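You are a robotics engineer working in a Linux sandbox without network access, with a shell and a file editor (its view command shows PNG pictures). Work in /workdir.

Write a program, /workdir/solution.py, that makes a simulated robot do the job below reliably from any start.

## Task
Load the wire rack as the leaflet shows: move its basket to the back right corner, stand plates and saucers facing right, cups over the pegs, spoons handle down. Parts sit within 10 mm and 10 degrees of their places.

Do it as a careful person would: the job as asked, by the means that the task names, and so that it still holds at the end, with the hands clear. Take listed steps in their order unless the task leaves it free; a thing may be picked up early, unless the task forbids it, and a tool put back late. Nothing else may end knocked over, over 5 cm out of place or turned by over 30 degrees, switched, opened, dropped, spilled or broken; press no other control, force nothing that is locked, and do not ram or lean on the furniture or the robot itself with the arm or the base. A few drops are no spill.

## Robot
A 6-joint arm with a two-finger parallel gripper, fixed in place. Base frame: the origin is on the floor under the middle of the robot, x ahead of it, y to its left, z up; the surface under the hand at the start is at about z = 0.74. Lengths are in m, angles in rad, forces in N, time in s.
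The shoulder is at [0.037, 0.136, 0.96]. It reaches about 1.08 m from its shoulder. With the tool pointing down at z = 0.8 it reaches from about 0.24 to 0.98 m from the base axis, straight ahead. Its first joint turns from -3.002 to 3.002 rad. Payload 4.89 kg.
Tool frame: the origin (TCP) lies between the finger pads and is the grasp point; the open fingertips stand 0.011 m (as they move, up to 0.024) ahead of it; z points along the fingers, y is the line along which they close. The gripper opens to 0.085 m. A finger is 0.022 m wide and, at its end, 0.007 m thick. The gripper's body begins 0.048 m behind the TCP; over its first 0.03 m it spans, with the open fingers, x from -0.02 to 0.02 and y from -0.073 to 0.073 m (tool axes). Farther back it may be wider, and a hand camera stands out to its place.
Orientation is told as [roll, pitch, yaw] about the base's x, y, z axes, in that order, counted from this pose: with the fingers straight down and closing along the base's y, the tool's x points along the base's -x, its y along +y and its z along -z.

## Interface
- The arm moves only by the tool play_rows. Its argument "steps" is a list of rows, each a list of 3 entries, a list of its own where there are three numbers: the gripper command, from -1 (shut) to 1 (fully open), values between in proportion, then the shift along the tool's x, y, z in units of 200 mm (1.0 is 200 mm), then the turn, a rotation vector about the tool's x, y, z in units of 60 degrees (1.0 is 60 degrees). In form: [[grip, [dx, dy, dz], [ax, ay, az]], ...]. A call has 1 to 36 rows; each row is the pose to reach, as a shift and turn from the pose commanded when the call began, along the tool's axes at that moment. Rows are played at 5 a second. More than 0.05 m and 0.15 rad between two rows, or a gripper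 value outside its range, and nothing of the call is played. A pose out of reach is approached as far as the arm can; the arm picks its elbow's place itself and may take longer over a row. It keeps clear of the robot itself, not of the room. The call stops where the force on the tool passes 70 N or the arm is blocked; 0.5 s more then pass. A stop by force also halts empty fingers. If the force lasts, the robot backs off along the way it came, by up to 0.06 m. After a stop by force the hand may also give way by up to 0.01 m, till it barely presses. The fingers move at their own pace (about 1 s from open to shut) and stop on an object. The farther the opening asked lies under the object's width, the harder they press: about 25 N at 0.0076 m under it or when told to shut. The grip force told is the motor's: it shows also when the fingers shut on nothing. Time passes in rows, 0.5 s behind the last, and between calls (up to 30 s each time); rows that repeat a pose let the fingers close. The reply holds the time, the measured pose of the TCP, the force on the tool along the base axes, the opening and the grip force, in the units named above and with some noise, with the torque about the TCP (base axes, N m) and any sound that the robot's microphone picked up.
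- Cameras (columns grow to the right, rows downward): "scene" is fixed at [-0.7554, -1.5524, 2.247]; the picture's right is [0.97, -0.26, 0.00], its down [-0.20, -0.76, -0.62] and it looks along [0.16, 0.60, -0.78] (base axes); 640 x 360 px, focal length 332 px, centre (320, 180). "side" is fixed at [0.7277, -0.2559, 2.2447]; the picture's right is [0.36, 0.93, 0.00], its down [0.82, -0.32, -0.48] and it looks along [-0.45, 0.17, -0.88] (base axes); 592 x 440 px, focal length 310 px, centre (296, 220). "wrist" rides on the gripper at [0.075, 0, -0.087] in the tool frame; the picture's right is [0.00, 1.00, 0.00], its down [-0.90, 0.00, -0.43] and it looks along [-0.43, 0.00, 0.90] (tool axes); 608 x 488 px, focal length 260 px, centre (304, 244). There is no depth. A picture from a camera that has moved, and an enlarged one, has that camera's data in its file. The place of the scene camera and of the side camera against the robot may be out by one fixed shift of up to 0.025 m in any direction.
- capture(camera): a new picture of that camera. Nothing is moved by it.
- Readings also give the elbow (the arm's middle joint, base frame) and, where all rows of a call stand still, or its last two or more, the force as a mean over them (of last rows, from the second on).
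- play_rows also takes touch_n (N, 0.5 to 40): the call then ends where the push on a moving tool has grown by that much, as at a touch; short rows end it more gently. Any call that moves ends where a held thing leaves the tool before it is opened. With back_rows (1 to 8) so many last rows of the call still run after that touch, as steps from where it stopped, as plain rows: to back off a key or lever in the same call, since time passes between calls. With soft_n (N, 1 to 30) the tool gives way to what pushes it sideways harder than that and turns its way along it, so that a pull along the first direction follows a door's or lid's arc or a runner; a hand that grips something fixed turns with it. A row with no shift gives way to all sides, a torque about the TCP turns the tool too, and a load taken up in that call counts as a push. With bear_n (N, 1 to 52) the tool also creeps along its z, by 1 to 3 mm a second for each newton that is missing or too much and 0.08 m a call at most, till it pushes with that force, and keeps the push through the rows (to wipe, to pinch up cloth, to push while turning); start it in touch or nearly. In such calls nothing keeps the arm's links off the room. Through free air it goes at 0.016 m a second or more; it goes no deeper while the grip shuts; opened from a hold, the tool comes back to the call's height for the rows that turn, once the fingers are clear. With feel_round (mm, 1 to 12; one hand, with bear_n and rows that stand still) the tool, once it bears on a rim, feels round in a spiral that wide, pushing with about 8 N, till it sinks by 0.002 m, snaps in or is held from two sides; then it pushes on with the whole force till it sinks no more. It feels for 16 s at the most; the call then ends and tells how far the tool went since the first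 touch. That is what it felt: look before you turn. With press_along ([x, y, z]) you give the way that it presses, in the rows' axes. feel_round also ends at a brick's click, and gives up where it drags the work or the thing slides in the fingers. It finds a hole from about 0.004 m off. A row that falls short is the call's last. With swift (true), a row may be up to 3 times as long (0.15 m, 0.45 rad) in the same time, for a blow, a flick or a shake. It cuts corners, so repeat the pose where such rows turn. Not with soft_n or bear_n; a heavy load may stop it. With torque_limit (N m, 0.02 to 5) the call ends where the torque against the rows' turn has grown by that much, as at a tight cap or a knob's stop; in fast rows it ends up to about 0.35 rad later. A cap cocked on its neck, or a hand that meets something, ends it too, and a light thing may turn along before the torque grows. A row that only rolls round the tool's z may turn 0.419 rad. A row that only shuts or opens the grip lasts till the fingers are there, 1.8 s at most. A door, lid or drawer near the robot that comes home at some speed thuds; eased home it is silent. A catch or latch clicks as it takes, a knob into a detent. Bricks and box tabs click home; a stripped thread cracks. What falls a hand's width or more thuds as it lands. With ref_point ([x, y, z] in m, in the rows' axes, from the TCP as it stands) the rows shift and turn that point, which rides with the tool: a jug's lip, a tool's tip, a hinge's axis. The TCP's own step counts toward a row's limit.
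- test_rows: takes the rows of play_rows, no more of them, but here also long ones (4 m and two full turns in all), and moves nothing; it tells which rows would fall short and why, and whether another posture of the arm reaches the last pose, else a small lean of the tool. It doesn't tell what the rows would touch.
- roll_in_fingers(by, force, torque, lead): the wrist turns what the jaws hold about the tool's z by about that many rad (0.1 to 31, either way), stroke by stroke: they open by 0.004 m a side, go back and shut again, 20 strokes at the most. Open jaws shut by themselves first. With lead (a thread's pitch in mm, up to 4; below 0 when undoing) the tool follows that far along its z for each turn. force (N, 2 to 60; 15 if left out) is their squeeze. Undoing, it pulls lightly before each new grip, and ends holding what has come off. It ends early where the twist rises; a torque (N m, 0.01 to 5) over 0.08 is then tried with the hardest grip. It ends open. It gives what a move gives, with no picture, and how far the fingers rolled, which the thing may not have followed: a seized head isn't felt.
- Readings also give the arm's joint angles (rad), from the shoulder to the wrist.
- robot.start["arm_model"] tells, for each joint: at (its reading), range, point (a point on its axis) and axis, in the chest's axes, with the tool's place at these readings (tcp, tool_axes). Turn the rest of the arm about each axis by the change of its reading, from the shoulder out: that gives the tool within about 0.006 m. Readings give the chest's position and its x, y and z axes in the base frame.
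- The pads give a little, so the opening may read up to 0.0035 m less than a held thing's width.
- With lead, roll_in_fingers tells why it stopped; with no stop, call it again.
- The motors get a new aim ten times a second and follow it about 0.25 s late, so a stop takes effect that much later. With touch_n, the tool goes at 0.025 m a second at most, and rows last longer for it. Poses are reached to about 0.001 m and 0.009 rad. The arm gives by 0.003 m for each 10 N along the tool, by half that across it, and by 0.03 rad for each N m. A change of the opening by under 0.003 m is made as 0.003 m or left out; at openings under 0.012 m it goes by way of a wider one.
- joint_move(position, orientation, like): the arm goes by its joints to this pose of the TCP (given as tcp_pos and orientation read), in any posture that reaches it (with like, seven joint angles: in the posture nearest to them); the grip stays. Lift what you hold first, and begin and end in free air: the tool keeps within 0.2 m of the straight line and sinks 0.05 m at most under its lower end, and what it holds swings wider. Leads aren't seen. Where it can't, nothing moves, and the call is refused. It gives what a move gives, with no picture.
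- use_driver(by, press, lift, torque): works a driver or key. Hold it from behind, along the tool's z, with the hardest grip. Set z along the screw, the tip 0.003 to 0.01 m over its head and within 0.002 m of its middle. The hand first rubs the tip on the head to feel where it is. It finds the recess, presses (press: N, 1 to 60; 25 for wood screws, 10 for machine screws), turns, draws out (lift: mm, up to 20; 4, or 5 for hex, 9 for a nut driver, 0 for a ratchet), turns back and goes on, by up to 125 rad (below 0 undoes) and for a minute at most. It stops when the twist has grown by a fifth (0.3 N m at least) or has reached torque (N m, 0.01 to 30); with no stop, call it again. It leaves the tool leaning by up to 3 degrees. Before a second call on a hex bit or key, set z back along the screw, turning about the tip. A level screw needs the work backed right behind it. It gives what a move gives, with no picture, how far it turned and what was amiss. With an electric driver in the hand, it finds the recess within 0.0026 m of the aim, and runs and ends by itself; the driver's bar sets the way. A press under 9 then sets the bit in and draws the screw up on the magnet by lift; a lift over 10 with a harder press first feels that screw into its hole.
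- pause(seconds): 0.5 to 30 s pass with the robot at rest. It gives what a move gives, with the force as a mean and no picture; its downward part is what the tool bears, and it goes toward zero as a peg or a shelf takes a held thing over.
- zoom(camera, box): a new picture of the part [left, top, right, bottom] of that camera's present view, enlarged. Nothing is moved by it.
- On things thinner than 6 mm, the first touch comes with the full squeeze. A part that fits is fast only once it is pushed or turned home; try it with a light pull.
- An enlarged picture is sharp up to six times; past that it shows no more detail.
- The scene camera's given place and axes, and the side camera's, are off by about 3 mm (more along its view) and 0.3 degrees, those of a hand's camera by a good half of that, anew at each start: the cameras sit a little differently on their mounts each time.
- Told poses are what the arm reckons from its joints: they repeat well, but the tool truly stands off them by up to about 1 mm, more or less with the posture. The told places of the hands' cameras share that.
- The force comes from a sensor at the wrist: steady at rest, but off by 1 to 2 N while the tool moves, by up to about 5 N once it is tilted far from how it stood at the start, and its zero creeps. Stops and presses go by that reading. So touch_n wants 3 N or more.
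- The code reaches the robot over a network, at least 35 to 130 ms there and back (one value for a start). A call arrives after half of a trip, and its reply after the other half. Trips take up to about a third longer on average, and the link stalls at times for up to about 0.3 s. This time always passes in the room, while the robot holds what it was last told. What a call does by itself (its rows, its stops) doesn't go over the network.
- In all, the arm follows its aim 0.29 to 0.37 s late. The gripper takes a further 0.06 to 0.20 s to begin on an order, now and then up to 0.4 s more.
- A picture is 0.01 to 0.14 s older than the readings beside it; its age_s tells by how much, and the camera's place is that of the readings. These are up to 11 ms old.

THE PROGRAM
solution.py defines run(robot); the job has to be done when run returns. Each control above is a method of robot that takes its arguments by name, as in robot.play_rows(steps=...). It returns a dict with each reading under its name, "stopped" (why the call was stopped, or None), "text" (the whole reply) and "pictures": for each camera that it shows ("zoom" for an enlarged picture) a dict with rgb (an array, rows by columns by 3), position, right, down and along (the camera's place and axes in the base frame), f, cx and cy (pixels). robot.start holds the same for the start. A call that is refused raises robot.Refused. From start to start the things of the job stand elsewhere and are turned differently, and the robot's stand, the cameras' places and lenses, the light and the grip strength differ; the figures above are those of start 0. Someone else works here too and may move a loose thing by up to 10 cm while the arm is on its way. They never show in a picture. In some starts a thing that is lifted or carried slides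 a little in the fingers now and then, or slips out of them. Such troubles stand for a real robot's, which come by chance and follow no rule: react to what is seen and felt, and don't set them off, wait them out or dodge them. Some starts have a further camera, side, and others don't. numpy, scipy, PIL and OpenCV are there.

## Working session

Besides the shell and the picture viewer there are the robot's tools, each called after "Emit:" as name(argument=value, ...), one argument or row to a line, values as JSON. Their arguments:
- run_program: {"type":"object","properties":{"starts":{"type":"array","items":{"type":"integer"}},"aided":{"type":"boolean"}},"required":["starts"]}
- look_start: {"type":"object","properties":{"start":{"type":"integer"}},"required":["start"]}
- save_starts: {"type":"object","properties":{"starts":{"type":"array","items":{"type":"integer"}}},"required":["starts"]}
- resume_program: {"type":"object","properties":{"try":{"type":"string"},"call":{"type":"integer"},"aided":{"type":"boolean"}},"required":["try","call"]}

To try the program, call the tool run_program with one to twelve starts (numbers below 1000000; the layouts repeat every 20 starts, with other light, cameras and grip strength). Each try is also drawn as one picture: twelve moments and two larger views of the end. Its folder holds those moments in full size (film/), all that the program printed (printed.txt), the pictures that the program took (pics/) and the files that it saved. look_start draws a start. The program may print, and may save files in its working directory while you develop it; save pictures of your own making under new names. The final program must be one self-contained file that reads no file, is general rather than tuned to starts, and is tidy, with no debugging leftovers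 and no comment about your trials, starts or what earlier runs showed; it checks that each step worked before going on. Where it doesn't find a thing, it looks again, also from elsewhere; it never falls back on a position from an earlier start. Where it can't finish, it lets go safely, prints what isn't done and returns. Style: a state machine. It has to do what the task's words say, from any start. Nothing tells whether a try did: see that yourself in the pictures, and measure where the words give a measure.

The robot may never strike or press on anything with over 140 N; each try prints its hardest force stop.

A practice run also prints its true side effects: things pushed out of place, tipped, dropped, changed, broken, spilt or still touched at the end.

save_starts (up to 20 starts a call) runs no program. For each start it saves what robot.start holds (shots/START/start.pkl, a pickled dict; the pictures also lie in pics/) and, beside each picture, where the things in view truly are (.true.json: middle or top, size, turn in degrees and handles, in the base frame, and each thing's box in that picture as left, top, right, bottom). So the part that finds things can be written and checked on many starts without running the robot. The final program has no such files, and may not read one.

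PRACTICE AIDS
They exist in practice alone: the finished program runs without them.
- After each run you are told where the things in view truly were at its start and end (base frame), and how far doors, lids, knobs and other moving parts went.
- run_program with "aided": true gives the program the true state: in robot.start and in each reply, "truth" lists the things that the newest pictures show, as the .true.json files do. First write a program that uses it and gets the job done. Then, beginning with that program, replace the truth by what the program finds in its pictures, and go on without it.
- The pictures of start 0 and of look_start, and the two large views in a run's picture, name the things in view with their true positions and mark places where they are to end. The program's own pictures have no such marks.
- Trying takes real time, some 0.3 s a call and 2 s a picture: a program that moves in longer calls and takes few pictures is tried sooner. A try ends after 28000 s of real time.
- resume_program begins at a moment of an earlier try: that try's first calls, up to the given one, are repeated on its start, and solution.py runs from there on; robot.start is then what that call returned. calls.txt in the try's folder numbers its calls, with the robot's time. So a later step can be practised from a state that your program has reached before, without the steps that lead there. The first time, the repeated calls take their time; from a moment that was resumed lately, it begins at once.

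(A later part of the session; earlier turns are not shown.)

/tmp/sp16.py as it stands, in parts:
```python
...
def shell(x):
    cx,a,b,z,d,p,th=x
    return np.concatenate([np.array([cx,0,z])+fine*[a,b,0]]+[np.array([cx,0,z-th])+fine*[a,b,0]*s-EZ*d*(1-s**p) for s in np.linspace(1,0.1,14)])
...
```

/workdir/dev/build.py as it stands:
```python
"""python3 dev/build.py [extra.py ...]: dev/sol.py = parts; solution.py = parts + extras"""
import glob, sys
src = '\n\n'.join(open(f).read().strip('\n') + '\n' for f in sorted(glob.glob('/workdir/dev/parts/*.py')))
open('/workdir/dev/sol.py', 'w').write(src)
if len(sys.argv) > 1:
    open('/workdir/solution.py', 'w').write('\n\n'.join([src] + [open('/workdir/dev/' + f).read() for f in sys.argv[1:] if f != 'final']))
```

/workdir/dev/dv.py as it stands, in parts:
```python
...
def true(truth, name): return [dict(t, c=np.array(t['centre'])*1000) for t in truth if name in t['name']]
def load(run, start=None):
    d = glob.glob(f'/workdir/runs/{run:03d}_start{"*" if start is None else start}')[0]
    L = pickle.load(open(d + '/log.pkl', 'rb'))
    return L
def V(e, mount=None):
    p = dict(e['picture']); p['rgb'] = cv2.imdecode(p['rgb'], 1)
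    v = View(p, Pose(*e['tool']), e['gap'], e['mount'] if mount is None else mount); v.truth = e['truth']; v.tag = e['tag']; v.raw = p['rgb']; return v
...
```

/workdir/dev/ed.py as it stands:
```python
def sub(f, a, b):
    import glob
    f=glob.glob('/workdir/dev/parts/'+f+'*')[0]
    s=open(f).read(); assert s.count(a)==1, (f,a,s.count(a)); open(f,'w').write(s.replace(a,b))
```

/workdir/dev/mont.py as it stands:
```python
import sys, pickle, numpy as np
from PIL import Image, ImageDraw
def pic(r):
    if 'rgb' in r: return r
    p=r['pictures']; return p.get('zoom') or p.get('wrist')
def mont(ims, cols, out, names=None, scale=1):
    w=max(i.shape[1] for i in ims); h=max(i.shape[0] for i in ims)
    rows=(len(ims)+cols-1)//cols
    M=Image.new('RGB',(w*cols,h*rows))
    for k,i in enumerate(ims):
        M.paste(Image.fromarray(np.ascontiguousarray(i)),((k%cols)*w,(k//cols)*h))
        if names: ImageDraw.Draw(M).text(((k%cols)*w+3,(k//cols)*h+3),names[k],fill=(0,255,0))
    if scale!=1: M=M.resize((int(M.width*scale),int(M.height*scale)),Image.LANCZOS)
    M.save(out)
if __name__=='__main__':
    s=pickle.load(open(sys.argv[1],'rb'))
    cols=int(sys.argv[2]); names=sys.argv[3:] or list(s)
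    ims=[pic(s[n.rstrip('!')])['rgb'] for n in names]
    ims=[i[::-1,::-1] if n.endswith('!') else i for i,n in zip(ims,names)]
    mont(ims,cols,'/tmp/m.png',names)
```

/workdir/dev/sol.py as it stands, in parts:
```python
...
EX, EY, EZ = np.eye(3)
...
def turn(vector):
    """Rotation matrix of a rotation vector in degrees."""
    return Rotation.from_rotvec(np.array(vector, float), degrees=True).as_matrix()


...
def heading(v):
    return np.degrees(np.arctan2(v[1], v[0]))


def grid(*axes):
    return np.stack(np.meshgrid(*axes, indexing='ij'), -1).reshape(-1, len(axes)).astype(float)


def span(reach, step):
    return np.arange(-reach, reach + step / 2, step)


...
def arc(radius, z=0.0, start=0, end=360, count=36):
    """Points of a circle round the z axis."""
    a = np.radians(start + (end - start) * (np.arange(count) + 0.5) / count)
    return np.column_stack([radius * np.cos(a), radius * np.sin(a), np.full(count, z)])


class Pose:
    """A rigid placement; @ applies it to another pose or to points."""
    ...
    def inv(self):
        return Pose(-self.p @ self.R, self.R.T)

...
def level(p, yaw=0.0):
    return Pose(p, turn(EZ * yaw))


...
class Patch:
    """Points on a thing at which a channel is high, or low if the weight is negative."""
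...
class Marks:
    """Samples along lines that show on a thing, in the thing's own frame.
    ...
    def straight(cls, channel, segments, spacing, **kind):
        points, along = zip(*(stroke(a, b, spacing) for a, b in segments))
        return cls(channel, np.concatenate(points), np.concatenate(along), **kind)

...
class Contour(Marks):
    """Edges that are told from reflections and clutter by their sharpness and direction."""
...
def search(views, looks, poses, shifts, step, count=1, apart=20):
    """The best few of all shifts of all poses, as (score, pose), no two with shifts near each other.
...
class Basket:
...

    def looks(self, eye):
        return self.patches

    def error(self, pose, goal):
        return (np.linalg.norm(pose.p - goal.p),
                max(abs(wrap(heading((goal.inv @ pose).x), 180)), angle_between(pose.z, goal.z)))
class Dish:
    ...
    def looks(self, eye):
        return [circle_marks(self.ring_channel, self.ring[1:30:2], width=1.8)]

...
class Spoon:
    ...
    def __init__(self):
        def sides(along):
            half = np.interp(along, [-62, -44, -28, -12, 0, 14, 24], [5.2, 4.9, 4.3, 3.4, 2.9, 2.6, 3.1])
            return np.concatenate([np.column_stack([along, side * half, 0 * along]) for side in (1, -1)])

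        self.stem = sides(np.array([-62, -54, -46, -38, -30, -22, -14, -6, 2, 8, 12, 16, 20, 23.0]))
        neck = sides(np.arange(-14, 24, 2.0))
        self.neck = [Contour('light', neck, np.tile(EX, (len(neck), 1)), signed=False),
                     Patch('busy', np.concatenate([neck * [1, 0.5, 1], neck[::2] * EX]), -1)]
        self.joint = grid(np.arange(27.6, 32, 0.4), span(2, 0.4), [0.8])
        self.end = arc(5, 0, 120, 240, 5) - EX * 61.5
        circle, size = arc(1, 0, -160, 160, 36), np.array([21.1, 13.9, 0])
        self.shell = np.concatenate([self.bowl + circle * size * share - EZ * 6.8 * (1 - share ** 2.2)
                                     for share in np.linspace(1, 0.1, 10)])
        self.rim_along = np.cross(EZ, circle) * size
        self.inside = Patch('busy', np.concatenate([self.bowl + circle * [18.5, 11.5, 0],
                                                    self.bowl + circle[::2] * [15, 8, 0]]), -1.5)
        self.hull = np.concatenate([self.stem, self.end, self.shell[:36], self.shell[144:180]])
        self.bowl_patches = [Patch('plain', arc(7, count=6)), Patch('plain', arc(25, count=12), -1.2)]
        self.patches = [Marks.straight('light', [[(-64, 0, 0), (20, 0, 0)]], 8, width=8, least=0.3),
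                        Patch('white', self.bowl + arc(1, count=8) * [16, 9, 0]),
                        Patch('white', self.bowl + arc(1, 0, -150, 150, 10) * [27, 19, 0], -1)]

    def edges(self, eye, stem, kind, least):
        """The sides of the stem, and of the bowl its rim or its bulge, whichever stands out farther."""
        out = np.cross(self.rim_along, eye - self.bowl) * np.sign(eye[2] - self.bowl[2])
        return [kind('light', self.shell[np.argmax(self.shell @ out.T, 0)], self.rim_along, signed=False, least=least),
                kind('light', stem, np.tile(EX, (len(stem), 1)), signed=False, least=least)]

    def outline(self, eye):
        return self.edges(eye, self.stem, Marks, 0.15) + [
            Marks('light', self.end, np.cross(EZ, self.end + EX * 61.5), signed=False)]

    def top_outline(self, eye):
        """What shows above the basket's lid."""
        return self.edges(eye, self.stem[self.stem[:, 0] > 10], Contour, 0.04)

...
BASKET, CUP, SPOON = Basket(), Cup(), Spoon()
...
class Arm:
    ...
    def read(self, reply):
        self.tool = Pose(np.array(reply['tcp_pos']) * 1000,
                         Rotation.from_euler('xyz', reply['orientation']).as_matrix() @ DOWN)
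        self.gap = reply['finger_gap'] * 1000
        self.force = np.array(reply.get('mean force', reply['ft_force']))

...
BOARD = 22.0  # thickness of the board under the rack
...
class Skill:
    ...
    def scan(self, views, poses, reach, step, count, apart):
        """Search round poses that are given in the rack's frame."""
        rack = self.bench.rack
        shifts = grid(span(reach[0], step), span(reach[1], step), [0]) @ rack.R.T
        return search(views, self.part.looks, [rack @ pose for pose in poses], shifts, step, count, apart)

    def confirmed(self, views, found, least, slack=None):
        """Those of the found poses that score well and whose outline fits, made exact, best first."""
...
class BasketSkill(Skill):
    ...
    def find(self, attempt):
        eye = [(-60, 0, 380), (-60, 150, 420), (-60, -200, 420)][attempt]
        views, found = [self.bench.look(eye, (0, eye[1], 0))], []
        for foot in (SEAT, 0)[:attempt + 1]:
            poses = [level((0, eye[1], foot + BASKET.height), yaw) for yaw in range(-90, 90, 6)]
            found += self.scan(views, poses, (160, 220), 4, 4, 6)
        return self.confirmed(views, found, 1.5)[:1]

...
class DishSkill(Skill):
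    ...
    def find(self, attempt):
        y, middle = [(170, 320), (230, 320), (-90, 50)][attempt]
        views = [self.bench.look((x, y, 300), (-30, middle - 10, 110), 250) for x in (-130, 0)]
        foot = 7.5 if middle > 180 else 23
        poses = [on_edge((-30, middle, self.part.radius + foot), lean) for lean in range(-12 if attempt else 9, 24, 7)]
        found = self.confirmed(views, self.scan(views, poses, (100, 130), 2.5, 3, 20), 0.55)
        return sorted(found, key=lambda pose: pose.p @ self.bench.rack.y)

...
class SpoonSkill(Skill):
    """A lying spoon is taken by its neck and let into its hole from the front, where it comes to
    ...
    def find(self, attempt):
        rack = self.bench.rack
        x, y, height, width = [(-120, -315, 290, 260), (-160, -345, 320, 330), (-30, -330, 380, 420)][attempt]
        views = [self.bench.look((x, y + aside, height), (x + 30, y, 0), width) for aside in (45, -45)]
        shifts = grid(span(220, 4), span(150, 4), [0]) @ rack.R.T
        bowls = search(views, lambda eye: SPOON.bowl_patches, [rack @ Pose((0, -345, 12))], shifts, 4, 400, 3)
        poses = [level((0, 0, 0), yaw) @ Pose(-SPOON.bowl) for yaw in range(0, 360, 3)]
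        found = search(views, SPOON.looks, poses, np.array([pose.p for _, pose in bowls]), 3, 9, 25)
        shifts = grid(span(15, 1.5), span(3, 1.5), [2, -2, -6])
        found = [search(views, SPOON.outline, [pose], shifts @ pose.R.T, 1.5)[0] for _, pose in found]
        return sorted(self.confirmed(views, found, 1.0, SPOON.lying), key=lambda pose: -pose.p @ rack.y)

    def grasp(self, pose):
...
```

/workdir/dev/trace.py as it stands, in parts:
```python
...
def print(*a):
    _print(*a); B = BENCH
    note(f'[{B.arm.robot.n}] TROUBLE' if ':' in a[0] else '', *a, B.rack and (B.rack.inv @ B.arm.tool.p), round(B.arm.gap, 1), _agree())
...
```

```bash
cd /workdir; python3 - <<'E'
exec(open('/workdir/dev/ed.py').read())
sub('60',"""        shifts = grid(span(220, 4), span(150, 4), [0]) @ rack.R.T
        bowls = search(views, lambda eye: SPOON.bowl_patches, [rack @ Pose((0, -345, 12))], shifts, 4, 400, 3)
        poses = [level((0, 0, 0), yaw) @ Pose(-SPOON.bowl) for yaw in range(0, 360, 3)]
        found = search(views, SPOON.looks, poses, np.array([pose.p for _, pose in bowls]), 3, 9, 25)
        shifts = grid(span(15, 1.5), span(3, 1.5), [2, -2, -6])
        found = [search(views, SPOON.outline, [pose], shifts @ pose.R.T, 1.5)[0] for _, pose in found]
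        return sorted(self.confirmed(views, found, 1.0, SPOON.lying), key=lambda pose: -pose.p @ rack.y)
""","""        bowls = []
        for z in (11, 7 - BOARD)[:attempt + 1]:
            poses = [level((-30, -355, z), yaw) for yaw in range(0, 180, 20)]
            bowls += [bowl for score, bowl in self.scan(views, poses, (240, 160), 3, 6, 15) if score > 0.3]
        stems = [Pose(R=turn(EZ * (flip + yaw)) @ turn(EY * pitch)) @ Pose(-SPOON.bowl)
                 for flip, yaw, pitch in grid([0, 180], span(20, 2), span(12, 12))]
        shifts = grid(span(1.5, 1.5), span(1.5, 1.5), span(4, 4))
        found = [search(views, SPOON.outline, [bowl @ stem for stem in stems], shifts, 2)[0] for bowl in bowls]
        return sorted(self.confirmed(views, found, 0.5, SPOON.lying), key=lambda pose: -pose.p @ rack.y)
""")
sub('40',"""        self.bowl_patches = [Patch('plain', arc(7, count=6)), Patch('plain', arc(25, count=12), -1.2)]
        self.patches = [Marks.straight('light', [[(-64, 0, 0), (20, 0, 0)]], 8, width=8, least=0.3),
                        Patch('white', self.bowl + arc(1, count=8) * [16, 9, 0]),
                        Patch('white', self.bowl + arc(1, 0, -150, 150, 10) * [27, 19, 0], -1)]
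""","")
sub('40',"""    def looks(self, eye):
        return self.patches

    def joint_step""","""    def looks(self, eye):
        \"\"\"The bowl alone, round its own middle.\"\"\"
        return [Contour('light', self.shell[:36:2] - self.bowl, self.rim_along[::2])]

    def joint_step""")
sub('40',"""        return self.edges(eye, self.stem, Marks, 0.15) + [
            Marks('light', self.end, np.cross(EZ, self.end + EX * 61.5), signed=False)]
""","""        end = Contour('light', self.end, np.cross(EZ, self.end + EX * 61.5), signed=False, least=0.1)
        return self.edges(eye, self.stem, 0.1) + [end]
""")
sub('40',"self.edges(eye, self.stem[self.stem[:, 0] > 10], Contour, 0.04)","self.edges(eye, self.stem[self.stem[:, 0] > 10], 0.04)")
sub('40',"def edges(self, eye, stem, kind, least):","def edges(self, eye, stem, least):")
sub('40',"""        return [kind('light', self.shell[np.argmax(self.shell @ out.T, 0)], self.rim_along, signed=False, least=least),
                kind('light', stem, np.tile(EX, (len(stem), 1)), signed=False, least=least)]
""","""        bowl = self.shell[np.argmax(self.shell @ out.T, 0)]
        return [Contour('light', bowl, self.rim_along, signed=False, least=least),
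                Contour('light', stem, np.tile(EX, (len(stem), 1)), signed=False, least=least)]
""")
E
cat > /tmp/sf.py <<'E'
exec(open('/workdir/dev/dv.py').read())
import sol
cases=[]
L=load(22,16); es={e['n']:e for e in L if 'find' in e['tag']}
cases+= [('22',[es[181],es[183]],1),('22',[es[192],es[194]],1)]
for run,st,k in ((23,16,6),(24,27,5),(24,46,4),(24,34,4),(24,41,4)):
    L=load(run,st); es=[e for e in L if e.get('place','') and 'spoon' in e['place'] and 'find' in e['tag']]
    cases+=[(f'{run}_{st}',es[2*i:2*i+2],int(i==0)) for i in range(k)]
class B: pass
_fit=sol.fit; AG=[]
def f2(*a,**k):
    r=_fit(*a,**k); AG.append(round(float(r[1]),2)); return r
sol.fit=f2
for name,es,att in cases:
    views=[V(e) for e in es]; rack=Pose(*es[-1]['rack']); t=time.time()
    tr=[(rack.inv@s['c']).round().astype(int).tolist() for s in true(es[-1]['truth'],'coffee') if (rack.inv@s['c'])[2]<30]
    b=B(); b.rack=rack; b.arm=None; it=iter(views); b.look=lambda *a: next(it); AG.clear()
    r=SpoonSkill(b,SPOON).find(att)
    print(name,es[0]['n'],tr,round(time.time()-t,1)); print('     ',[(*(rack.inv@(p@(0,0,-2.4))).round().astype(int).tolist(),round(heading((rack.inv@p).x)),round(float(np.degrees(p.x[2])),1)) for p in r],AG)
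E
python3 /tmp/sf.py 2>&1 | cut -c1-200
```

```text
22 181 [[-116, -290, 9], [-98, -468, -20]] 5.3
      [(-114, -289, 4, -1, -0.8), (-96, -469, -22, -29, 1.2)] [0.96, 0.44, 0.28, 0.41, 0.71, 0.82, 0.28]
22 192 [[-115, -290, 9], [-98, -468, -20]] 5.6
      [(-114, -289, 4, -1, -0.8), (-96, -469, -21, -29, 0.6)] [0.93, 0.44, 0.28, 0.23, 0.72, 0.82, 0.26, 0.27]
23_16 7 [[-87, -237, 11], [-87, -290, 11], [-87, -343, 11], [-87, -396, 11]] 4.8
      [(-86, -236, 11, 0, -0.2), (-86, -289, 12, 0, -0.6), (-86, -342, 11, 0, -0.6), (-86, -395, 11, 0, -0.4)] [0.98, 1.0, 0.99, 1.0, 0.41]
23_16 29 [[-115, -233, 9], [-87, -289, 11], [-87, -342, 11], [-87, -395, 11]] 2.8
      [(-115, -233, 8, -6, -4.2), (-87, -289, 11, 0, -0.3), (-86, -342, 11, 0, -0.3), (-87, -395, 11, 0, -0.4)] [0.91, 0.99, 0.99, 1.0]
23_16 87 [[-87, -290, 11], [-87, -343, 11], [-87, -396, 11]] 2.7
      [(-87, -290, 11, 0, -0.3), (-87, -342, 11, 0, -0.5), (-87, -395, 11, 0, -0.4)] [1.0, 1.0, 0.99]
23_16 109 [[35, -321, 8], [-87, -342, 11], [-87, -395, 11]] 2.4
      [(-86, -342, 10, 0, -0.2), (-86, -395, 10, 0, -0.4)] [0.99, 0.96]
23_16 169 [[35, -323, 2], [-87, -396, 11]] 2.2
      [(-86, -395, 11, 0, -0.5)] [1.0]
23_16 191 [[35, -323, 2], [-60, -395, 7]] 2.1
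      [(-59, -395, 7, -12, -0.2)] [1.0]
24_27 362 [[-86, -235, 11], [-86, -288, 11], [-86, -341, 11], [-86, -394, 11]] 5.1
      [(-87, -236, 11, 0, -0.0), (-87, -289, 11, 0, -0.0), (-87, -342, 11, 0, 0.2), (-87, -395, 11, 0, -0.2)] [0.96, 0.99, 0.98, 1.0, 0.35, 0.4]
24_27 420 [[-86, -288, 11], [-86, -341, 11], [-86, -394, 11]] 2.6
      [(-87, -289, 11, 0, 0.2), (-87, -342, 12, 0, 0.2), (-87, -395, 12, 0, 0.2)] [0.97, 0.97, 0.98]
24_27 442 [[-113, -289, 9], [-86, -341, 11], [-86, -394, 11]] 2.9
      [(-113, -290, 10, -3, -8.1), (-87, -342, 11, 0, 0.1), (-87, -395, 11, 0, -0.1)] [0.96, 0.99, 1.0, 0.36]
24_27 500 [[-86, -342, 11], [-86, -395, 11]] 2.4
      [(-87, -343, 11, 0, -0.0), (-87, -396, 10, 0, 0.1)] [1.0, 0.99]
24_27 558 [[-86, -394, 11]] 2.1
      [(-87, -395, 11, 0, -0.1)] [1.0]
24_46 361 [[-85, -237, 12], [-86, -290, 12], [-85, -343, 12], [-86, -396, 12]] 5.6
      [(-86, -237, 11, 0, 0.0), (-86, -290, 12, 0, 0.1), (-86, -343, 12, 0, 0.0), (-86, -396, 11, 0, 0.0)] [0.98, 0.99, 0.99, 0.99, 0.36, 0.37, 0.36, 0.42]
24_46 419 [[-86, -290, 12], [-86, -343, 12], [-86, -396, 12]] 2.5
      [(-86, -290, 11, 0, 0.1), (-86, -343, 11, 0, 0.1), (-86, -396, 11, 0, 0.3)] [0.98, 0.98, 0.99]
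24_46 477 [[-85, -343, 12], [-86, -396, 12]] 2.5
      [(-86, -343, 12, 0, -0.1), (-86, -396, 11, 0, 0.1)] [0.99, 0.99, 0.27]
24_46 535 [[-86, -396, 12]] 2.0
      [(-86, -396, 11, 0, 0.2)] [0.99]
24_34 363 [[-86, -237, 11], [-86, -290, 11], [-86, -343, 11], [-86, -396, 11]] 4.5
      [(-86, -237, 12, 0, -0.3), (-86, -290, 11, 0, -0.4), (-86, -343, 11, 0, -0.3), (-86, -396, 11, 0, -0.2)] [1.0, 0.99, 0.99, 1.0]
24_34 421 [[-85, -290, 11], [-85, -343, 11], [-85, -396, 11]] 2.5
      [(-86, -290, 11, 0, -0.4), (-86, -343, 11, 0, -0.5), (-86, -396, 11, 0, -0.2)] [1.0, 0.99, 1.0]
24_34 479 [[-85, -343, 11], [-85, -396, 11]] 2.2
      [(-86, -343, 11, 0, -0.4), (-86, -396, 10, 0, -0.2)] [0.99, 0.99]
24_34 537 [[-85, -396, 11]] 2.0
      [(-86, -396, 11, 0, -0.3)] [1.0]
24_41 365 [[-85, -237, 12], [-85, -290, 12], [-85, -343, 12], [-85, -396, 12]] 4.8
      [(-86, -237, 11, 0, -0.1), (-86, -290, 11, 0, -0.4), (-86, -343, 11, 0, -0.3), (-85, -396, 10, 0, -0.1)] [0.99, 0.99, 1.0, 0.99, 0.5]
24_41 423 [[-85, -290, 12], [-85, -343, 12], [-85, -396, 12]] 2.5
      [(-86, -290, 11, 0, -0.3), (-86, -343, 11, 0, -0.3), (-86, -396, 11, 0, -0.2)] [1.0, 1.0, 0.99]
24_41 481 [[-86, -343, 12], [-85, -396, 12]] 2.3
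      [(-86, -343, 11, 0, -0.1), (-86, -396, 10, 0, -0.2)] [0.99, 0.98]
24_41 539 [[-85, -396, 12]] 2.1
      [(-85, -396, 11, 0, -0.4)] [0.99]
```

```bash
cd /workdir; ls dev/parts; wc -l dev/parts/*; cat dev/parts/00_head.py dev/parts/10_geometry.py dev/parts/15_hand.py
```

```text
00_head.py
10_geometry.py
15_hand.py
20_vision.py
30_rack.py
40_parts.py
50_arm.py
55_bench.py
60_skills.py
70_machine.py
   11 dev/parts/00_head.py
  101 dev/parts/10_geometry.py
   35 dev/parts/15_hand.py
  233 dev/parts/20_vision.py
   77 dev/parts/30_rack.py
  176 dev/parts/40_parts.py
  134 dev/parts/50_arm.py
  106 dev/parts/55_bench.py
  404 dev/parts/60_skills.py
  144 dev/parts/70_machine.py
 1421 total
"""Load the wire rack as its leaflet shows: basket, plates and saucers, cups, spoons.

Lengths are in mm and angles in degrees. The rack's frame has x to the back, y to the left and
z up from the board that it stands on. Every thing is found by fitting its outline to pictures
of the hand's camera: before it is gripped, in the hand, and after it is let go.
"""
import cv2
import numpy as np
from scipy.ndimage import map_coordinates
from scipy.spatial.transform import Rotation

# ---------------------------------------------------------------- geometry

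EX, EY, EZ = np.eye(3)
DOWN = np.diag([-1.0, 1.0, -1.0])  # tool axes with the fingers straight down


def turn(vector):
    """Rotation matrix of a rotation vector in degrees."""
    return Rotation.from_rotvec(np.array(vector, float), degrees=True).as_matrix()


def turn_of(matrix):
    return Rotation.from_matrix(matrix).as_rotvec(degrees=True)


def unit(v):
    return v / np.maximum(np.linalg.norm(v, axis=-1, keepdims=True), 1e-9)


def angle_between(a, b):
    return np.degrees(np.arccos(np.clip(unit(a) @ unit(b), -1, 1)))


def swing(a, b):
    """The shortest rotation that takes direction a to direction b."""
    return turn(unit(np.cross(a, b)) * angle_between(a, b))


def wrap(angle, period=360):
    return (angle + period / 2) % period - period / 2


def heading(v):
    return np.degrees(np.arctan2(v[1], v[0]))


def grid(*axes):
    return np.stack(np.meshgrid(*axes, indexing='ij'), -1).reshape(-1, len(axes)).astype(float)


def span(reach, step):
    return np.arange(-reach, reach + step / 2, step)


def stroke(a, b, spacing):
    """Evenly spread points between a and b, and the line's direction at each."""
    a, b = np.array(a, float), np.array(b, float)
    count = max(2, int(np.linalg.norm(b - a) / spacing))
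    return a + (b - a) * (np.arange(count)[:, None] + 0.5) / count, np.tile(b - a, (count, 1))


def arc(radius, z=0.0, start=0, end=360, count=36):
    """Points of a circle round the z axis."""
    a = np.radians(start + (end - start) * (np.arange(count) + 0.5) / count)
    return np.column_stack([radius * np.cos(a), radius * np.sin(a), np.full(count, z)])


class Pose:
    """A rigid placement; @ applies it to another pose or to points."""

    def __init__(self, p=(0, 0, 0), R=np.eye(3)):
        self.p, self.R = np.array(p, float), R

    def __matmul__(self, other):
        if isinstance(other, Pose):
            return Pose(self @ other.p, self.R @ other.R)
        return np.asarray(other, float) @ self.R.T + self.p

    def __add__(self, shift):
        return Pose(self.p + shift, self.R)

    def __sub__(self, shift):
        return Pose(self.p - shift, self.R)

    @property
    def inv(self):
        return Pose(-self.p @ self.R, self.R.T)

    x = property(lambda self: self.R[:, 0])
    y = property(lambda self: self.R[:, 1])
    z = property(lambda self: self.R[:, 2])

    def nudged(self, six):
        """Shifted along and turned about its own axes."""
        return self @ Pose(six[:3], turn(six[3:]))

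    def turned_about(self, point, R):
        return Pose(point + R @ (self.p - point), R @ self.R)


def distance(a, b):
    return np.linalg.norm(a.p - b.p)


def level(p, yaw=0.0):
    return Pose(p, turn(EZ * yaw))


def kept_above(pose, points, z):
    """The pose, lifted if some of the points that ride with it would lie under this height."""
    return pose + EZ * max(z - (pose @ points)[:, 2].min(), 0)
# ---------------------------------------------------------------- the hand's shape

def finger_reach(gap):
    """How far the fingertips stand ahead of the TCP at this opening."""
    return 24.3 - 13.3 * (gap / 85) ** 2.3


def hand_boxes(gap):
    """Lowest and highest corners of boxes round the hand's half on the tool's +y side."""
    pad, tip = gap / 2, finger_reach(gap)
    return np.array([
        [(-11, pad, tip - 8), (11, pad + 7, tip)],
        [(-11, pad, tip - 38), (11, pad + 13.5, tip - 8)],
        [(-13, pad, tip - 46), (13, pad + 22, tip - 38)],
        [(-13, pad, tip - 62), (13, pad + 31, tip - 46)],
        [(-20, 0, -56), (20, min(pad + 45, 73), tip - 62)],
        [(-20, 0, -100), (20, 66 + gap / 12, -56)],
        [(-38, 0, -220), (38, 38, -100)],
        [(-55, 0, -124), (-30, 17, -87)],
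        [(38, 0, -130), (98, 15, -86)]])


def hand_corners(gap):
    corners = np.concatenate([grid(*box.T) for box in hand_boxes(gap)])
    return np.concatenate([corners, corners * [1, -1, 1]])


def clearance(tool, gap, points):
    """The least distance from the hand to the points."""
    local = tool.inv @ points
    local = local[np.linalg.norm(local, axis=1) < 250]
    local[:, 1] = abs(local[:, 1])
    boxes = hand_boxes(gap)
    outside = np.maximum(boxes[:, 0] - local[:, None], local[:, None] - boxes[:, 1])
    return np.linalg.norm(np.maximum(outside, 0), axis=-1).min(initial=100)
```

```bash
cd /workdir; cat dev/parts/60_skills.py
```

```text
# ---------------------------------------------------------------- finding and handling the parts

LIMIT = (8.0, 8.0)  # shift and turn that still leave a margin to what the task allows


class Skill:
    """How one kind of part is found, picked, put in its place and checked there."""
    gap = 0.0  # opening of the fingers round the part
    hover = 40.0  # distance from the grasp at the last look
    tolerance = (5.0, 6.0)  # shift and turn beyond which a part just placed is set again
    slides = grid(span(6, 1.5), span(1.5, 1.5), np.arange(-3, 20, 1.5))  # looked for in the hand

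    def __init__(self, bench, part):
        self.bench, self.arm, self.part = bench, bench.arm, part

    def goal(self, place):
        return self.bench.rack @ place.where

    def aim(self, place):
        return self.goal(place)

    def sits_well(self, pose, place, strict):
        wanted, most = (self.aim(place), self.tolerance) if strict else (self.goal(place), LIMIT)
        return np.all(np.less(self.part.error(pose, wanted), most))

    def scan(self, views, poses, reach, step, count, apart):
        """Search round poses that are given in the rack's frame."""
        rack = self.bench.rack
        shifts = grid(span(reach[0], step), span(reach[1], step), [0]) @ rack.R.T
        return search(views, self.part.looks, [rack @ pose for pose in poses], shifts, step, count, apart)

    def confirmed(self, views, found, least, slack=None):
        """Those of the found poses that score well and whose outline fits, made exact, best first."""
        fits = [fit(views, self.part.outline, pose, slack or self.part.standing, (6, 4, 2.5, 1.5))
                for score, pose in found if score > least]
        poses = []
        for pose, agreement in sorted(fits, key=lambda item: -item[1]):
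            if agreement > self.part.sure and all(distance(pose, other) > 18 for other in poses):
                poses.append(pose)
        return poses

    def sight(self, pose):
        """A close picture of the thing."""
        return self.arm.picture(pose @ self.part.hull.mean(0), np.ptp(self.part.hull, axis=0).max() + 30)

    def seen(self, pose):
        """The thing's pose in a new picture from here."""
        pose, agreement = fit([self.sight(pose)], self.part.outline, pose, self.part.standing, (6, 4, 2.5, 1.5))
        if agreement < self.part.sure:
            raise Trouble('it is no longer where it was seen')
        return pose

    def pick(self, pose):
        """Hover over the thing till it is seen where it is expected, then grip it."""
        arm = self.arm
        for look in range(4):
            tool = self.grasp(pose)
            over = tool - tool.z * self.hover
            if not look or angle_between(tool.x, arm.tool.x) > 20:
                self.bench.travel(over - tool.z * 30, self.gap)
            arm.move(over, step=15, rest=3)
            before, pose = pose, self.seen(pose)
            if distance(pose, before) < 3:
                self.reach(pose @ before.inv @ tool)
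                return self.close(pose, self.way_out(pose))
        raise Trouble('it does not keep still')

    def reach(self, tool):
        """Put the open fingers round the thing."""
        arm = self.arm
        arm.move(tool - tool.z * self.hover, step=10)
        if arm.feel(tool, 5, arm.weigh()) and distance(arm.tool, tool) > 3:
            raise Trouble('the fingers met something on their way down')

    def close(self, pose, way):
        self.arm.move(gap=0, rest=2)
        self.bench.load = Load(self.part, self.arm.tool.inv @ pose, self.arm.tool, way)
        self.check_grip()

    def check_grip(self):
        if not self.part.width[0] < self.arm.gap < self.part.width[1]:
            raise Trouble('the fingers do not hold it as they should')

    def lift(self):
        self.arm.move(self.arm.tool + self.bench.load.way, step=12, rest=0)
        self.check_grip()

    def in_hand(self):
        """Look how the thing sits in the fingers, and where the rack is; return the thing's pose."""
        self.check_grip()
        tool, load = self.arm.tool, self.bench.load
        views = [self.sight(tool @ load.pose)]
        found = search(views, self.part.outline, [tool @ load.as_gripped], self.slides @ tool.R.T, 1.5, 3, 4)
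        pose, agreement = best_fit(views, self.part.outline, found, self.part.held, (4, 3, 2, 1.5))
        if agreement > self.part.sure:
            load.pose = tool.inv @ pose
        self.bench.follow_rack()
        return tool @ load.pose

    def seat(self, tool, up, doubt=7):
        """Lower the held thing along a line till it rests, within `doubt` of this pose of the tool."""
        arm = self.arm
        free = arm.weigh()
        if not (arm.feel(tool + up * doubt, 5, free) or arm.feel(tool - up * (doubt + 2), 1.5, free)):
            raise Trouble('nothing took the thing up where it should rest')
        if (arm.tool.p - tool.p) @ up > doubt + 7:
            raise Trouble('the thing met something on its way down')
        arm.move(arm.tool + up * 0.25 * max((arm.force - free) @ up - 1, 0))

    def put_back(self):
        """Lower the held thing where it was taken."""
        arm, load = self.arm, self.bench.load
        if distance(arm.tool, load.source) > np.linalg.norm(load.way) + 20:
            self.bench.travel(load.source + load.way)
        arm.feel(load.source, 3, arm.weigh())

    def release(self, place, gap):
        """Open the fingers, and note the thing if it is left at its place."""
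        pose, self.bench.load = self.arm.tool @ self.bench.load.pose, None
        if np.hypot(*(pose.p - self.goal(place).p)[:2]) < 50:
            place.left = pose
        self.arm.move(gap=gap, rest=2)


class BasketSkill(Skill):
    gap, tolerance = 35.0, (2.0, 1.5)

    def aim(self, place):
        """A little toward the front, since the spoons in it will lean toward the back."""
        return self.goal(place) - self.bench.rack.x * 3.5

    def find(self, attempt):
        eye = [(-60, 0, 380), (-60, 150, 420), (-60, -200, 420)][attempt]
        views, found = [self.bench.look(eye, (0, eye[1], 0))], []
        for foot in (SEAT, 0)[:attempt + 1]:
            poses = [level((0, eye[1], foot + BASKET.height), yaw) for yaw in range(-90, 90, 6)]
            found += self.scan(views, poses, (160, 220), 4, 4, 6)
        return self.confirmed(views, found, 1.5)[:1]

    def grasp(self, pose):
        tools = [pose @ level((0, 0, 0), yaw) @ BASKET.grasp for yaw in (0, 180)]
        return self.bench.roomiest(sorted(tools, key=lambda tool: tool.x @ self.bench.rack.x), self.gap, but=pose)

    def way_out(self, pose):
        return EZ * 90

    def put(self, place):
        arm, bench = self.arm, self.bench
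        bench.travel(bench.raised(self.goal(place) @ BASKET.grasp))
        self.in_hand()
        tools = [self.aim(place) @ level((0, 0, 0), yaw) @ bench.load.pose.inv for yaw in (0, 180)]
        tool = max(tools, key=lambda tool: tool.x @ arm.tool.x)
        arm.move(tool + EZ * 160, tool + EZ * 90, step=20)
        self.seat(tool, EZ)
        self.release(place, self.gap)

    def examine(self, place, attempt):
        target = place.where.p
        views = [self.bench.look(target + [(-40, 0, 200), (-90, -30, 200)][attempt], target, 190)]
        self.bench.follow_rack()
        poses = [place.where @ level((0, 0, 0), yaw) for yaw in span(16, 4)]
        return self.confirmed(views, self.scan(views, poses, (30, 40), 2, 2, 4), 1.3)


class DishSkill(Skill):
    gap, hover, tolerance = 24.0, 45.0, (6.0, 6.5)
    slides = np.array([(0, 0, 7.0)])  # how far a dish slid along the fingers hardly shows, but is felt

    def find(self, attempt):
        y, middle = [(170, 320), (230, 320), (-90, 50)][attempt]
        views = [self.bench.look((x, y, 300), (-30, middle - 10, 110), 250) for x in (-130, 0)]
        foot = 7.5 if middle > 180 else 23
        poses = [on_edge((-30, middle, self.part.radius + foot), lean) for lean in range(-12 if attempt else 9, 24, 7)]
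        found = self.confirmed(views, self.scan(views, poses, (100, 130), 2.5, 3, 20), 0.55)
        return sorted(found, key=lambda pose: pose.p @ self.bench.rack.y)

    def grasp(self, pose):
        return top_up(pose) @ self.part.grasp

    def way_out(self, pose):
        return unit(top_up(pose).y + 0.6 * EZ) * 100

    def put(self, place):
        """Slide the dish down between two pairs of tines, then lean it on the pair behind it."""
        arm, bench = self.arm, self.bench
        entry = on_edge(place.where.p + (0, self.part.slot_offset, 1), 7)
        up = bench.rack.R @ unit(EZ + EY * TINE_LEAN)
        bench.travel(self.grasp(bench.rack @ entry) + up * 175)
        now = top_up(self.in_hand())
        entry = bench.rack @ entry
        tool = entry @ now.inv @ arm.tool
        arm.move(tool + up * 175)
        self.seat(tool, up, doubt=14)
        foot = entry @ (0, 10 - self.part.radius, 0)
        arm.move(arm.tool.turned_about(foot, turn(bench.rack.x * -4.5)) + EZ, turn_step=1.5)
        self.release(place, 22)
        arm.move(arm.tool - arm.tool.z * 45, step=15, rest=0)

    def examine(self, place, attempt):
        target = place.where.p + EZ * 25
        views = [self.bench.look(target + (x, [-120, -70][attempt], 185), target, 170) for x in (-70, 50)]
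        poses = [on_edge(place.where.p + EY * (lean - 13) * 0.6, lean) for lean in range(-17, 20, 5)]
        found = self.confirmed(views, self.scan(views, poses, (10, 10), 2, 3, 5), 0.5)
        return [pose for pose in found if abs((self.goal(place).inv @ pose.p)[2] - 4) < 18]


class CupSkill(Skill):
    gap, hover = 70.0, 48.0

    def find(self, attempt):
        y, height, feet = [(-310, 350, [0]), (-360, 440, [0, -BOARD]), (-40, 440, [SEAT, 0])][attempt]
        views, found = [self.bench.look((x, y + aside, height), (50, y, 0)) for x, aside in ((20, 40), (-30, -40))], []
        for foot in feet:
            found += self.scan(views, [Pose((20, y - 30, foot))], (240, 200), 3, 6, 45)
        return sorted(self.confirmed(views, found, 1.1),
                      key=lambda pose: pose.p @ (self.bench.rack.x - 2 * self.bench.rack.y))

    def tools(self, pose):
        cup = Pose(pose.p, swing(EZ, pose.z) @ self.bench.rack.R)
        return [cup @ level((0, 0, 0), yaw) @ CUP.grasp for yaw in sorted(range(-180, 180, 15), key=abs)]

    def grasp(self, pose):
        return self.bench.roomiest(self.tools(pose), 63, but=pose, enough=12)

    def reach(self, tool):
        room = clearance(tool, 63, self.bench.obstacles(but=tool @ CUP.grasp.inv))
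        self.arm.opening = min(self.gap, 63 + room)
        super().reach(tool)

    def close(self, pose, way):
        now, tool = self.seen(pose), self.arm.tool
        if distance(now, pose) > 5:
            raise Trouble('it has moved between the fingers')
        super().close(Pose(now.p - tool.y * ((now.p - tool.p) @ tool.y), tool.R @ DOWN), way)

    def way_out(self, pose):
        return EZ * 60

    def put(self, place):
        arm, bench = self.arm, self.bench
        bench.travel(bench.roomiest(self.tools(self.goal(place)), 62, enough=15) + EZ * 120)
        now = self.in_hand()
        tool = arm.tool.turned_about(now.p, swing(now.z, EZ)) + (self.goal(place).p - now.p)
        arm.move(tool + EZ * 85, step=12)
        self.seat(tool, EZ)
        self.release(place, 62)
        arm.move(arm.tool + EZ * 50, step=15, rest=0)

    def examine(self, place, attempt):
        target = place.where @ (0, 0, 45)
        views = [self.bench.look(target + (x, y, 240), target, 110) for x, y in
                 [((0, -60), (-50, 10)), ((20, 40), (-60, -60))][attempt]]
        return self.confirmed(views, self.scan(views, [place.where], (35, 35), 2, 1, 45), 0.95, CUP.seated)


class SpoonSkill(Skill):
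    """A lying spoon is taken by its neck and let into its hole from the front, where it comes to
    face the front. It is then taken by its bowl, turned round and set on its handle."""
    gap, hover, tolerance = 18.0, 35.0, (7.8, 7.2)

    def sits_well(self, pose, place, strict):
        """One that leans on no wall of its hole may yet fall over."""
        leaning = abs((pose @ SPOON.bowl - self.in_hole(place).p) @ self.bench.rack.x) > HOLE - 1.5
        return super().sits_well(pose, place, strict) and (leaning or not strict)

    def find(self, attempt):
        rack = self.bench.rack
        x, y, height, width = [(-120, -315, 290, 260), (-160, -345, 320, 330), (-30, -330, 380, 420)][attempt]
        views = [self.bench.look((x, y + aside, height), (x + 30, y, 0), width) for aside in (45, -45)]
        bowls = []
        for z in (11, 7 - BOARD)[:attempt + 1]:
            poses = [level((-30, -355, z), yaw) for yaw in range(0, 180, 20)]
            bowls += [bowl for score, bowl in self.scan(views, poses, (240, 160), 3, 6, 15) if score > 0.3]
        stems = [Pose(R=turn(EZ * (flip + yaw)) @ turn(EY * pitch)) @ Pose(-SPOON.bowl)
                 for flip, yaw, pitch in grid([0, 180], span(20, 2), span(12, 12))]
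        shifts = grid(span(1.5, 1.5), span(1.5, 1.5), span(4, 4))
        found = [search(views, SPOON.outline, [bowl @ stem for stem in stems], shifts, 2)[0] for bowl in bowls]
        return sorted(self.confirmed(views, found, 0.5, SPOON.lying), key=lambda pose: -pose.p @ rack.y)

    def grasp(self, pose):
        tools = [pose @ Pose(EX * along, turn(EX * roll) @ turn(EY * 35) @ DOWN) @ Pose((0, 0, -20))
                 for along in (8, 0, -8, -16) for roll in (0, 6, -6, 12, -12, 18, -18)]
        tools = [kept_above(tool, hand_corners(self.gap), self.bench.rack.p[2] + 1) for tool in tools]
        return self.bench.roomiest(tools, self.gap, but=pose, enough=5)

    def way_out(self, pose):
        return EZ * 40

    def in_hole(self, place):
        """The spoon's pose when it stands upright in the middle of the hole, as the basket is now."""
        basket = place.holder.thing
        if not basket:
            raise Trouble('the basket is not to be seen')
        basket = level(basket.p, self.bench.yaw + wrap(heading(basket.x) - self.bench.yaw, 180))
        return basket @ place.holder.where.inv @ place.where

    def pick(self, pose):
        """The fingers close on a standing spoon so that they tip it, about its foot, off its hole's wall."""
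        if pose.x[2] < 0.7:
            return super().pick(pose)
        bench, foot, neck = self.bench, pose @ SPOON.tip, pose @ AT_LID
        hole = self.in_hole(next(place for place in bench.places if place.thing is pose)).p

        def tipped(face):
            up = unit(neck + face * ((hole - neck) @ face) - foot)
            side = unit(np.cross(face, up))
            return Pose(foot, np.column_stack([up, side, np.cross(up, side)])) @ Pose(-SPOON.tip)

        yaws = sorted(range(0, 360, 10), key=lambda yaw: abs(wrap(yaw, 180)))
        faces = sorted((turn(EZ * yaw) @ bench.rack.x for yaw in yaws),
                       key=lambda face: max(angle_between(face, pose.z), 35))
        tool = bench.roomiest([tipped(face) @ SPOON.bowl_grasp @ level((aside, 0, 0), flip)
                               for face in faces if angle_between(face, pose.z) < 75
                               for flip in (0, 180) for aside in (0, 2.5, -2.5, 5, -5, 7, -7)], 44, enough=3)
        bench.travel(tool - tool.z * self.hover, 44)
        self.reach(tool)
        pose = tipped(unit(tool.y * [1, 1, 0]) * np.sign(tool.y @ pose.z))
        self.close(pose, (hole - pose @ (-20, 0, 0)) * [1, 1, 0] + EZ * 30)

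    def put(self, place):
        if self.bench.load.pose.x[2] < -0.9:
            self.stand(place)
        else:
            self.insert(place)

    def insert(self, place):
        """Let the spoon down along itself, turned and tilted no more than the hand needs for room."""
        arm, bench, held = self.arm, self.bench, self.bench.load.pose
        hole = self.in_hole(place) @ Pose(AT_LID)
        outward = np.sign((hole.p - place.holder.thing.p) @ hole.y)
        ways, tools = grid([4, 8], [0, 4, 8, 12], span(40, 8)), []
        for lift, tilt, yaw in sorted(ways, key=lambda way: abs(way) @ (2, 0.5, 1)):
            spoon = hole @ level((0, 0, 0), tilt * outward) @ Pose(R=turn(EX * (180 + yaw)))
            lowest = (spoon @ held.inv @ hand_corners(12.5)[:8])[:, 2].min()
            tools.append(spoon @ held.inv + spoon.x * (hole.p[2] + lift - lowest))
        tool = bench.roomiest(tools, 12.5, enough=3.5)
        up = (tool @ held).x
        bench.travel(tool + up * 85)
        self.check_grip()
        free = arm.weigh()
        for offset in np.array([(0, 0, 0), (0, 0, 6), (0, 0, -6), (0, 4, 0), (0, -4, 0)]) @ hole.R.T:
            arm.move(tool + offset + up * 72, step=10)
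            if not arm.feel(tool + offset + up * 42, 2.5, free):
                break
            arm.move(arm.tool + up * 12, step=10)
        else:
            raise Trouble('the spoon does not find its hole')
        if arm.feel(tool + offset, 5, free) and arm.tool.p[2] > tool.p[2] + 15:
            raise Trouble('the spoon does not go down into its hole')
        self.release(place, 12.5)
        arm.move(arm.tool + unit(-tool.z * [1, 1, 0]) * 14, step=5, rest=0)

    def stand(self, place):
        """Turn the lifted spoon in its hole and set it down, leaning on the back of the hole,
        or on its front if the basket stands too far back for that."""
        arm, held, goal = self.arm, self.bench.load.pose, self.in_hole(place)
        now = arm.tool @ held
        upright = arm.tool.turned_about(now.p, swing(now.x, EZ)) + (goal.p + EZ * 30 - now.p)
        twist = lean_and_yaw(goal @ held.inv)[1] - lean_and_yaw(upright)[1]
        arm.move(upright, step=8, turn_step=3)
        arm.move(*(upright.turned_about(goal.p, turn(EZ * twist * share)) for share in (0.25, 0.5, 0.75, 1)))
        self.check_grip()
        way = goal.z if (goal.p - self.goal(place).p) @ goal.z < 1.8 else -goal.z
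        leaning = goal.turned_about(goal @ SPOON.tip, turn(np.cross(EZ, way) * 3.6)) + way * 1.2
        self.seat(leaning @ held.inv, EZ)
        self.release(place, 32)
        arm.move(arm.tool + EZ * 35, step=10, rest=0)

    def examine(self, place, attempt):
        bench, goal = self.bench, self.in_hole(place)
        target = bench.rack.inv @ (goal @ (40, 0, 0))
        views = [bench.look(target + offset, target, 85) for offset in
                 [((-150, -90, 160), (-170, 0, 165), (-130, 80, 175)),
                  ((-190, -50, 160), (-110, -110, 170), (-110, 20, 180))][attempt]]
        facing, poses = 180 * ((place.thing or place.left).z @ goal.z < 0), []
        for back, aside, twist in grid(span(12, 6), span(12, 6), span(80, 20)):
            R = turn((0, -back, aside)) @ turn(EX * (facing + twist))
            foot = SPOON.tip - R[:, 0] * BASKET_FLOOR * [0, 1, 1]
            poses.append(goal @ Pose(foot, R) @ Pose(-SPOON.tip))
        shifts = grid([0], span(7.5, 1.5), span(7.5, 1.5)) @ goal.R.T
        fits = [fit(views, SPOON.top_outline, pose, SPOON.upright, (2.5, 2, 1.5))
                for _, pose in search(views, SPOON.top_looks, poses, shifts, 1.5, 4, 3)]
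        pose = choose(views, SPOON.top_looks, [pose for pose, _ in fits])
        pose, agreement = fit(views, SPOON.top_outline, self.by_neck(views, pose, place), SPOON.leaning, (2, 1.5))
        return [self.by_joint(views, pose)] if agreement > SPOON.sure_upright else []

    def by_neck(self, views, pose, place):
        """The bowl shows where the spoon is; its lean shows better in the neck, down into the hole."""
        place.holder.thing = fit(views, BASKET.outline, place.holder.thing, (3, 3, 0.5, 0, 0, 1), (4, 3, 2, 1.5))[0]
        hole = self.in_hole(place) @ IN_HOLE.inv
        for view in views:
            view.window = hole
        poses = [pose @ Pose(SPOON.bowl, turn(angles)) @ Pose(-SPOON.bowl)
                 for angles in grid([0], span(8, 0.8), span(14, 0.7))]
        through = [pose for pose in poses if np.all(abs(hole.inv @ (pose @ AT_LID))[:2] < (HOLE - 0.5, HOLE - 2))]
        return choose(views, lambda eye: SPOON.neck, through or [pose])

    def by_joint(self, views, pose):
        """The outline fits either face; turn the pose round if the stem's joint clearly shows the other."""
        hollow = [(pose.inv @ view.camera.p)[2] > 0 for view in views]
        step = np.mean([SPOON.joint_step(view, pose) for view in views])
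        if all(hollow) and step < 0.065 or not any(hollow) and step > 0.085:
            return pose.nudged((0, 0, 1.6, 180, 0, 0))
        return pose
```

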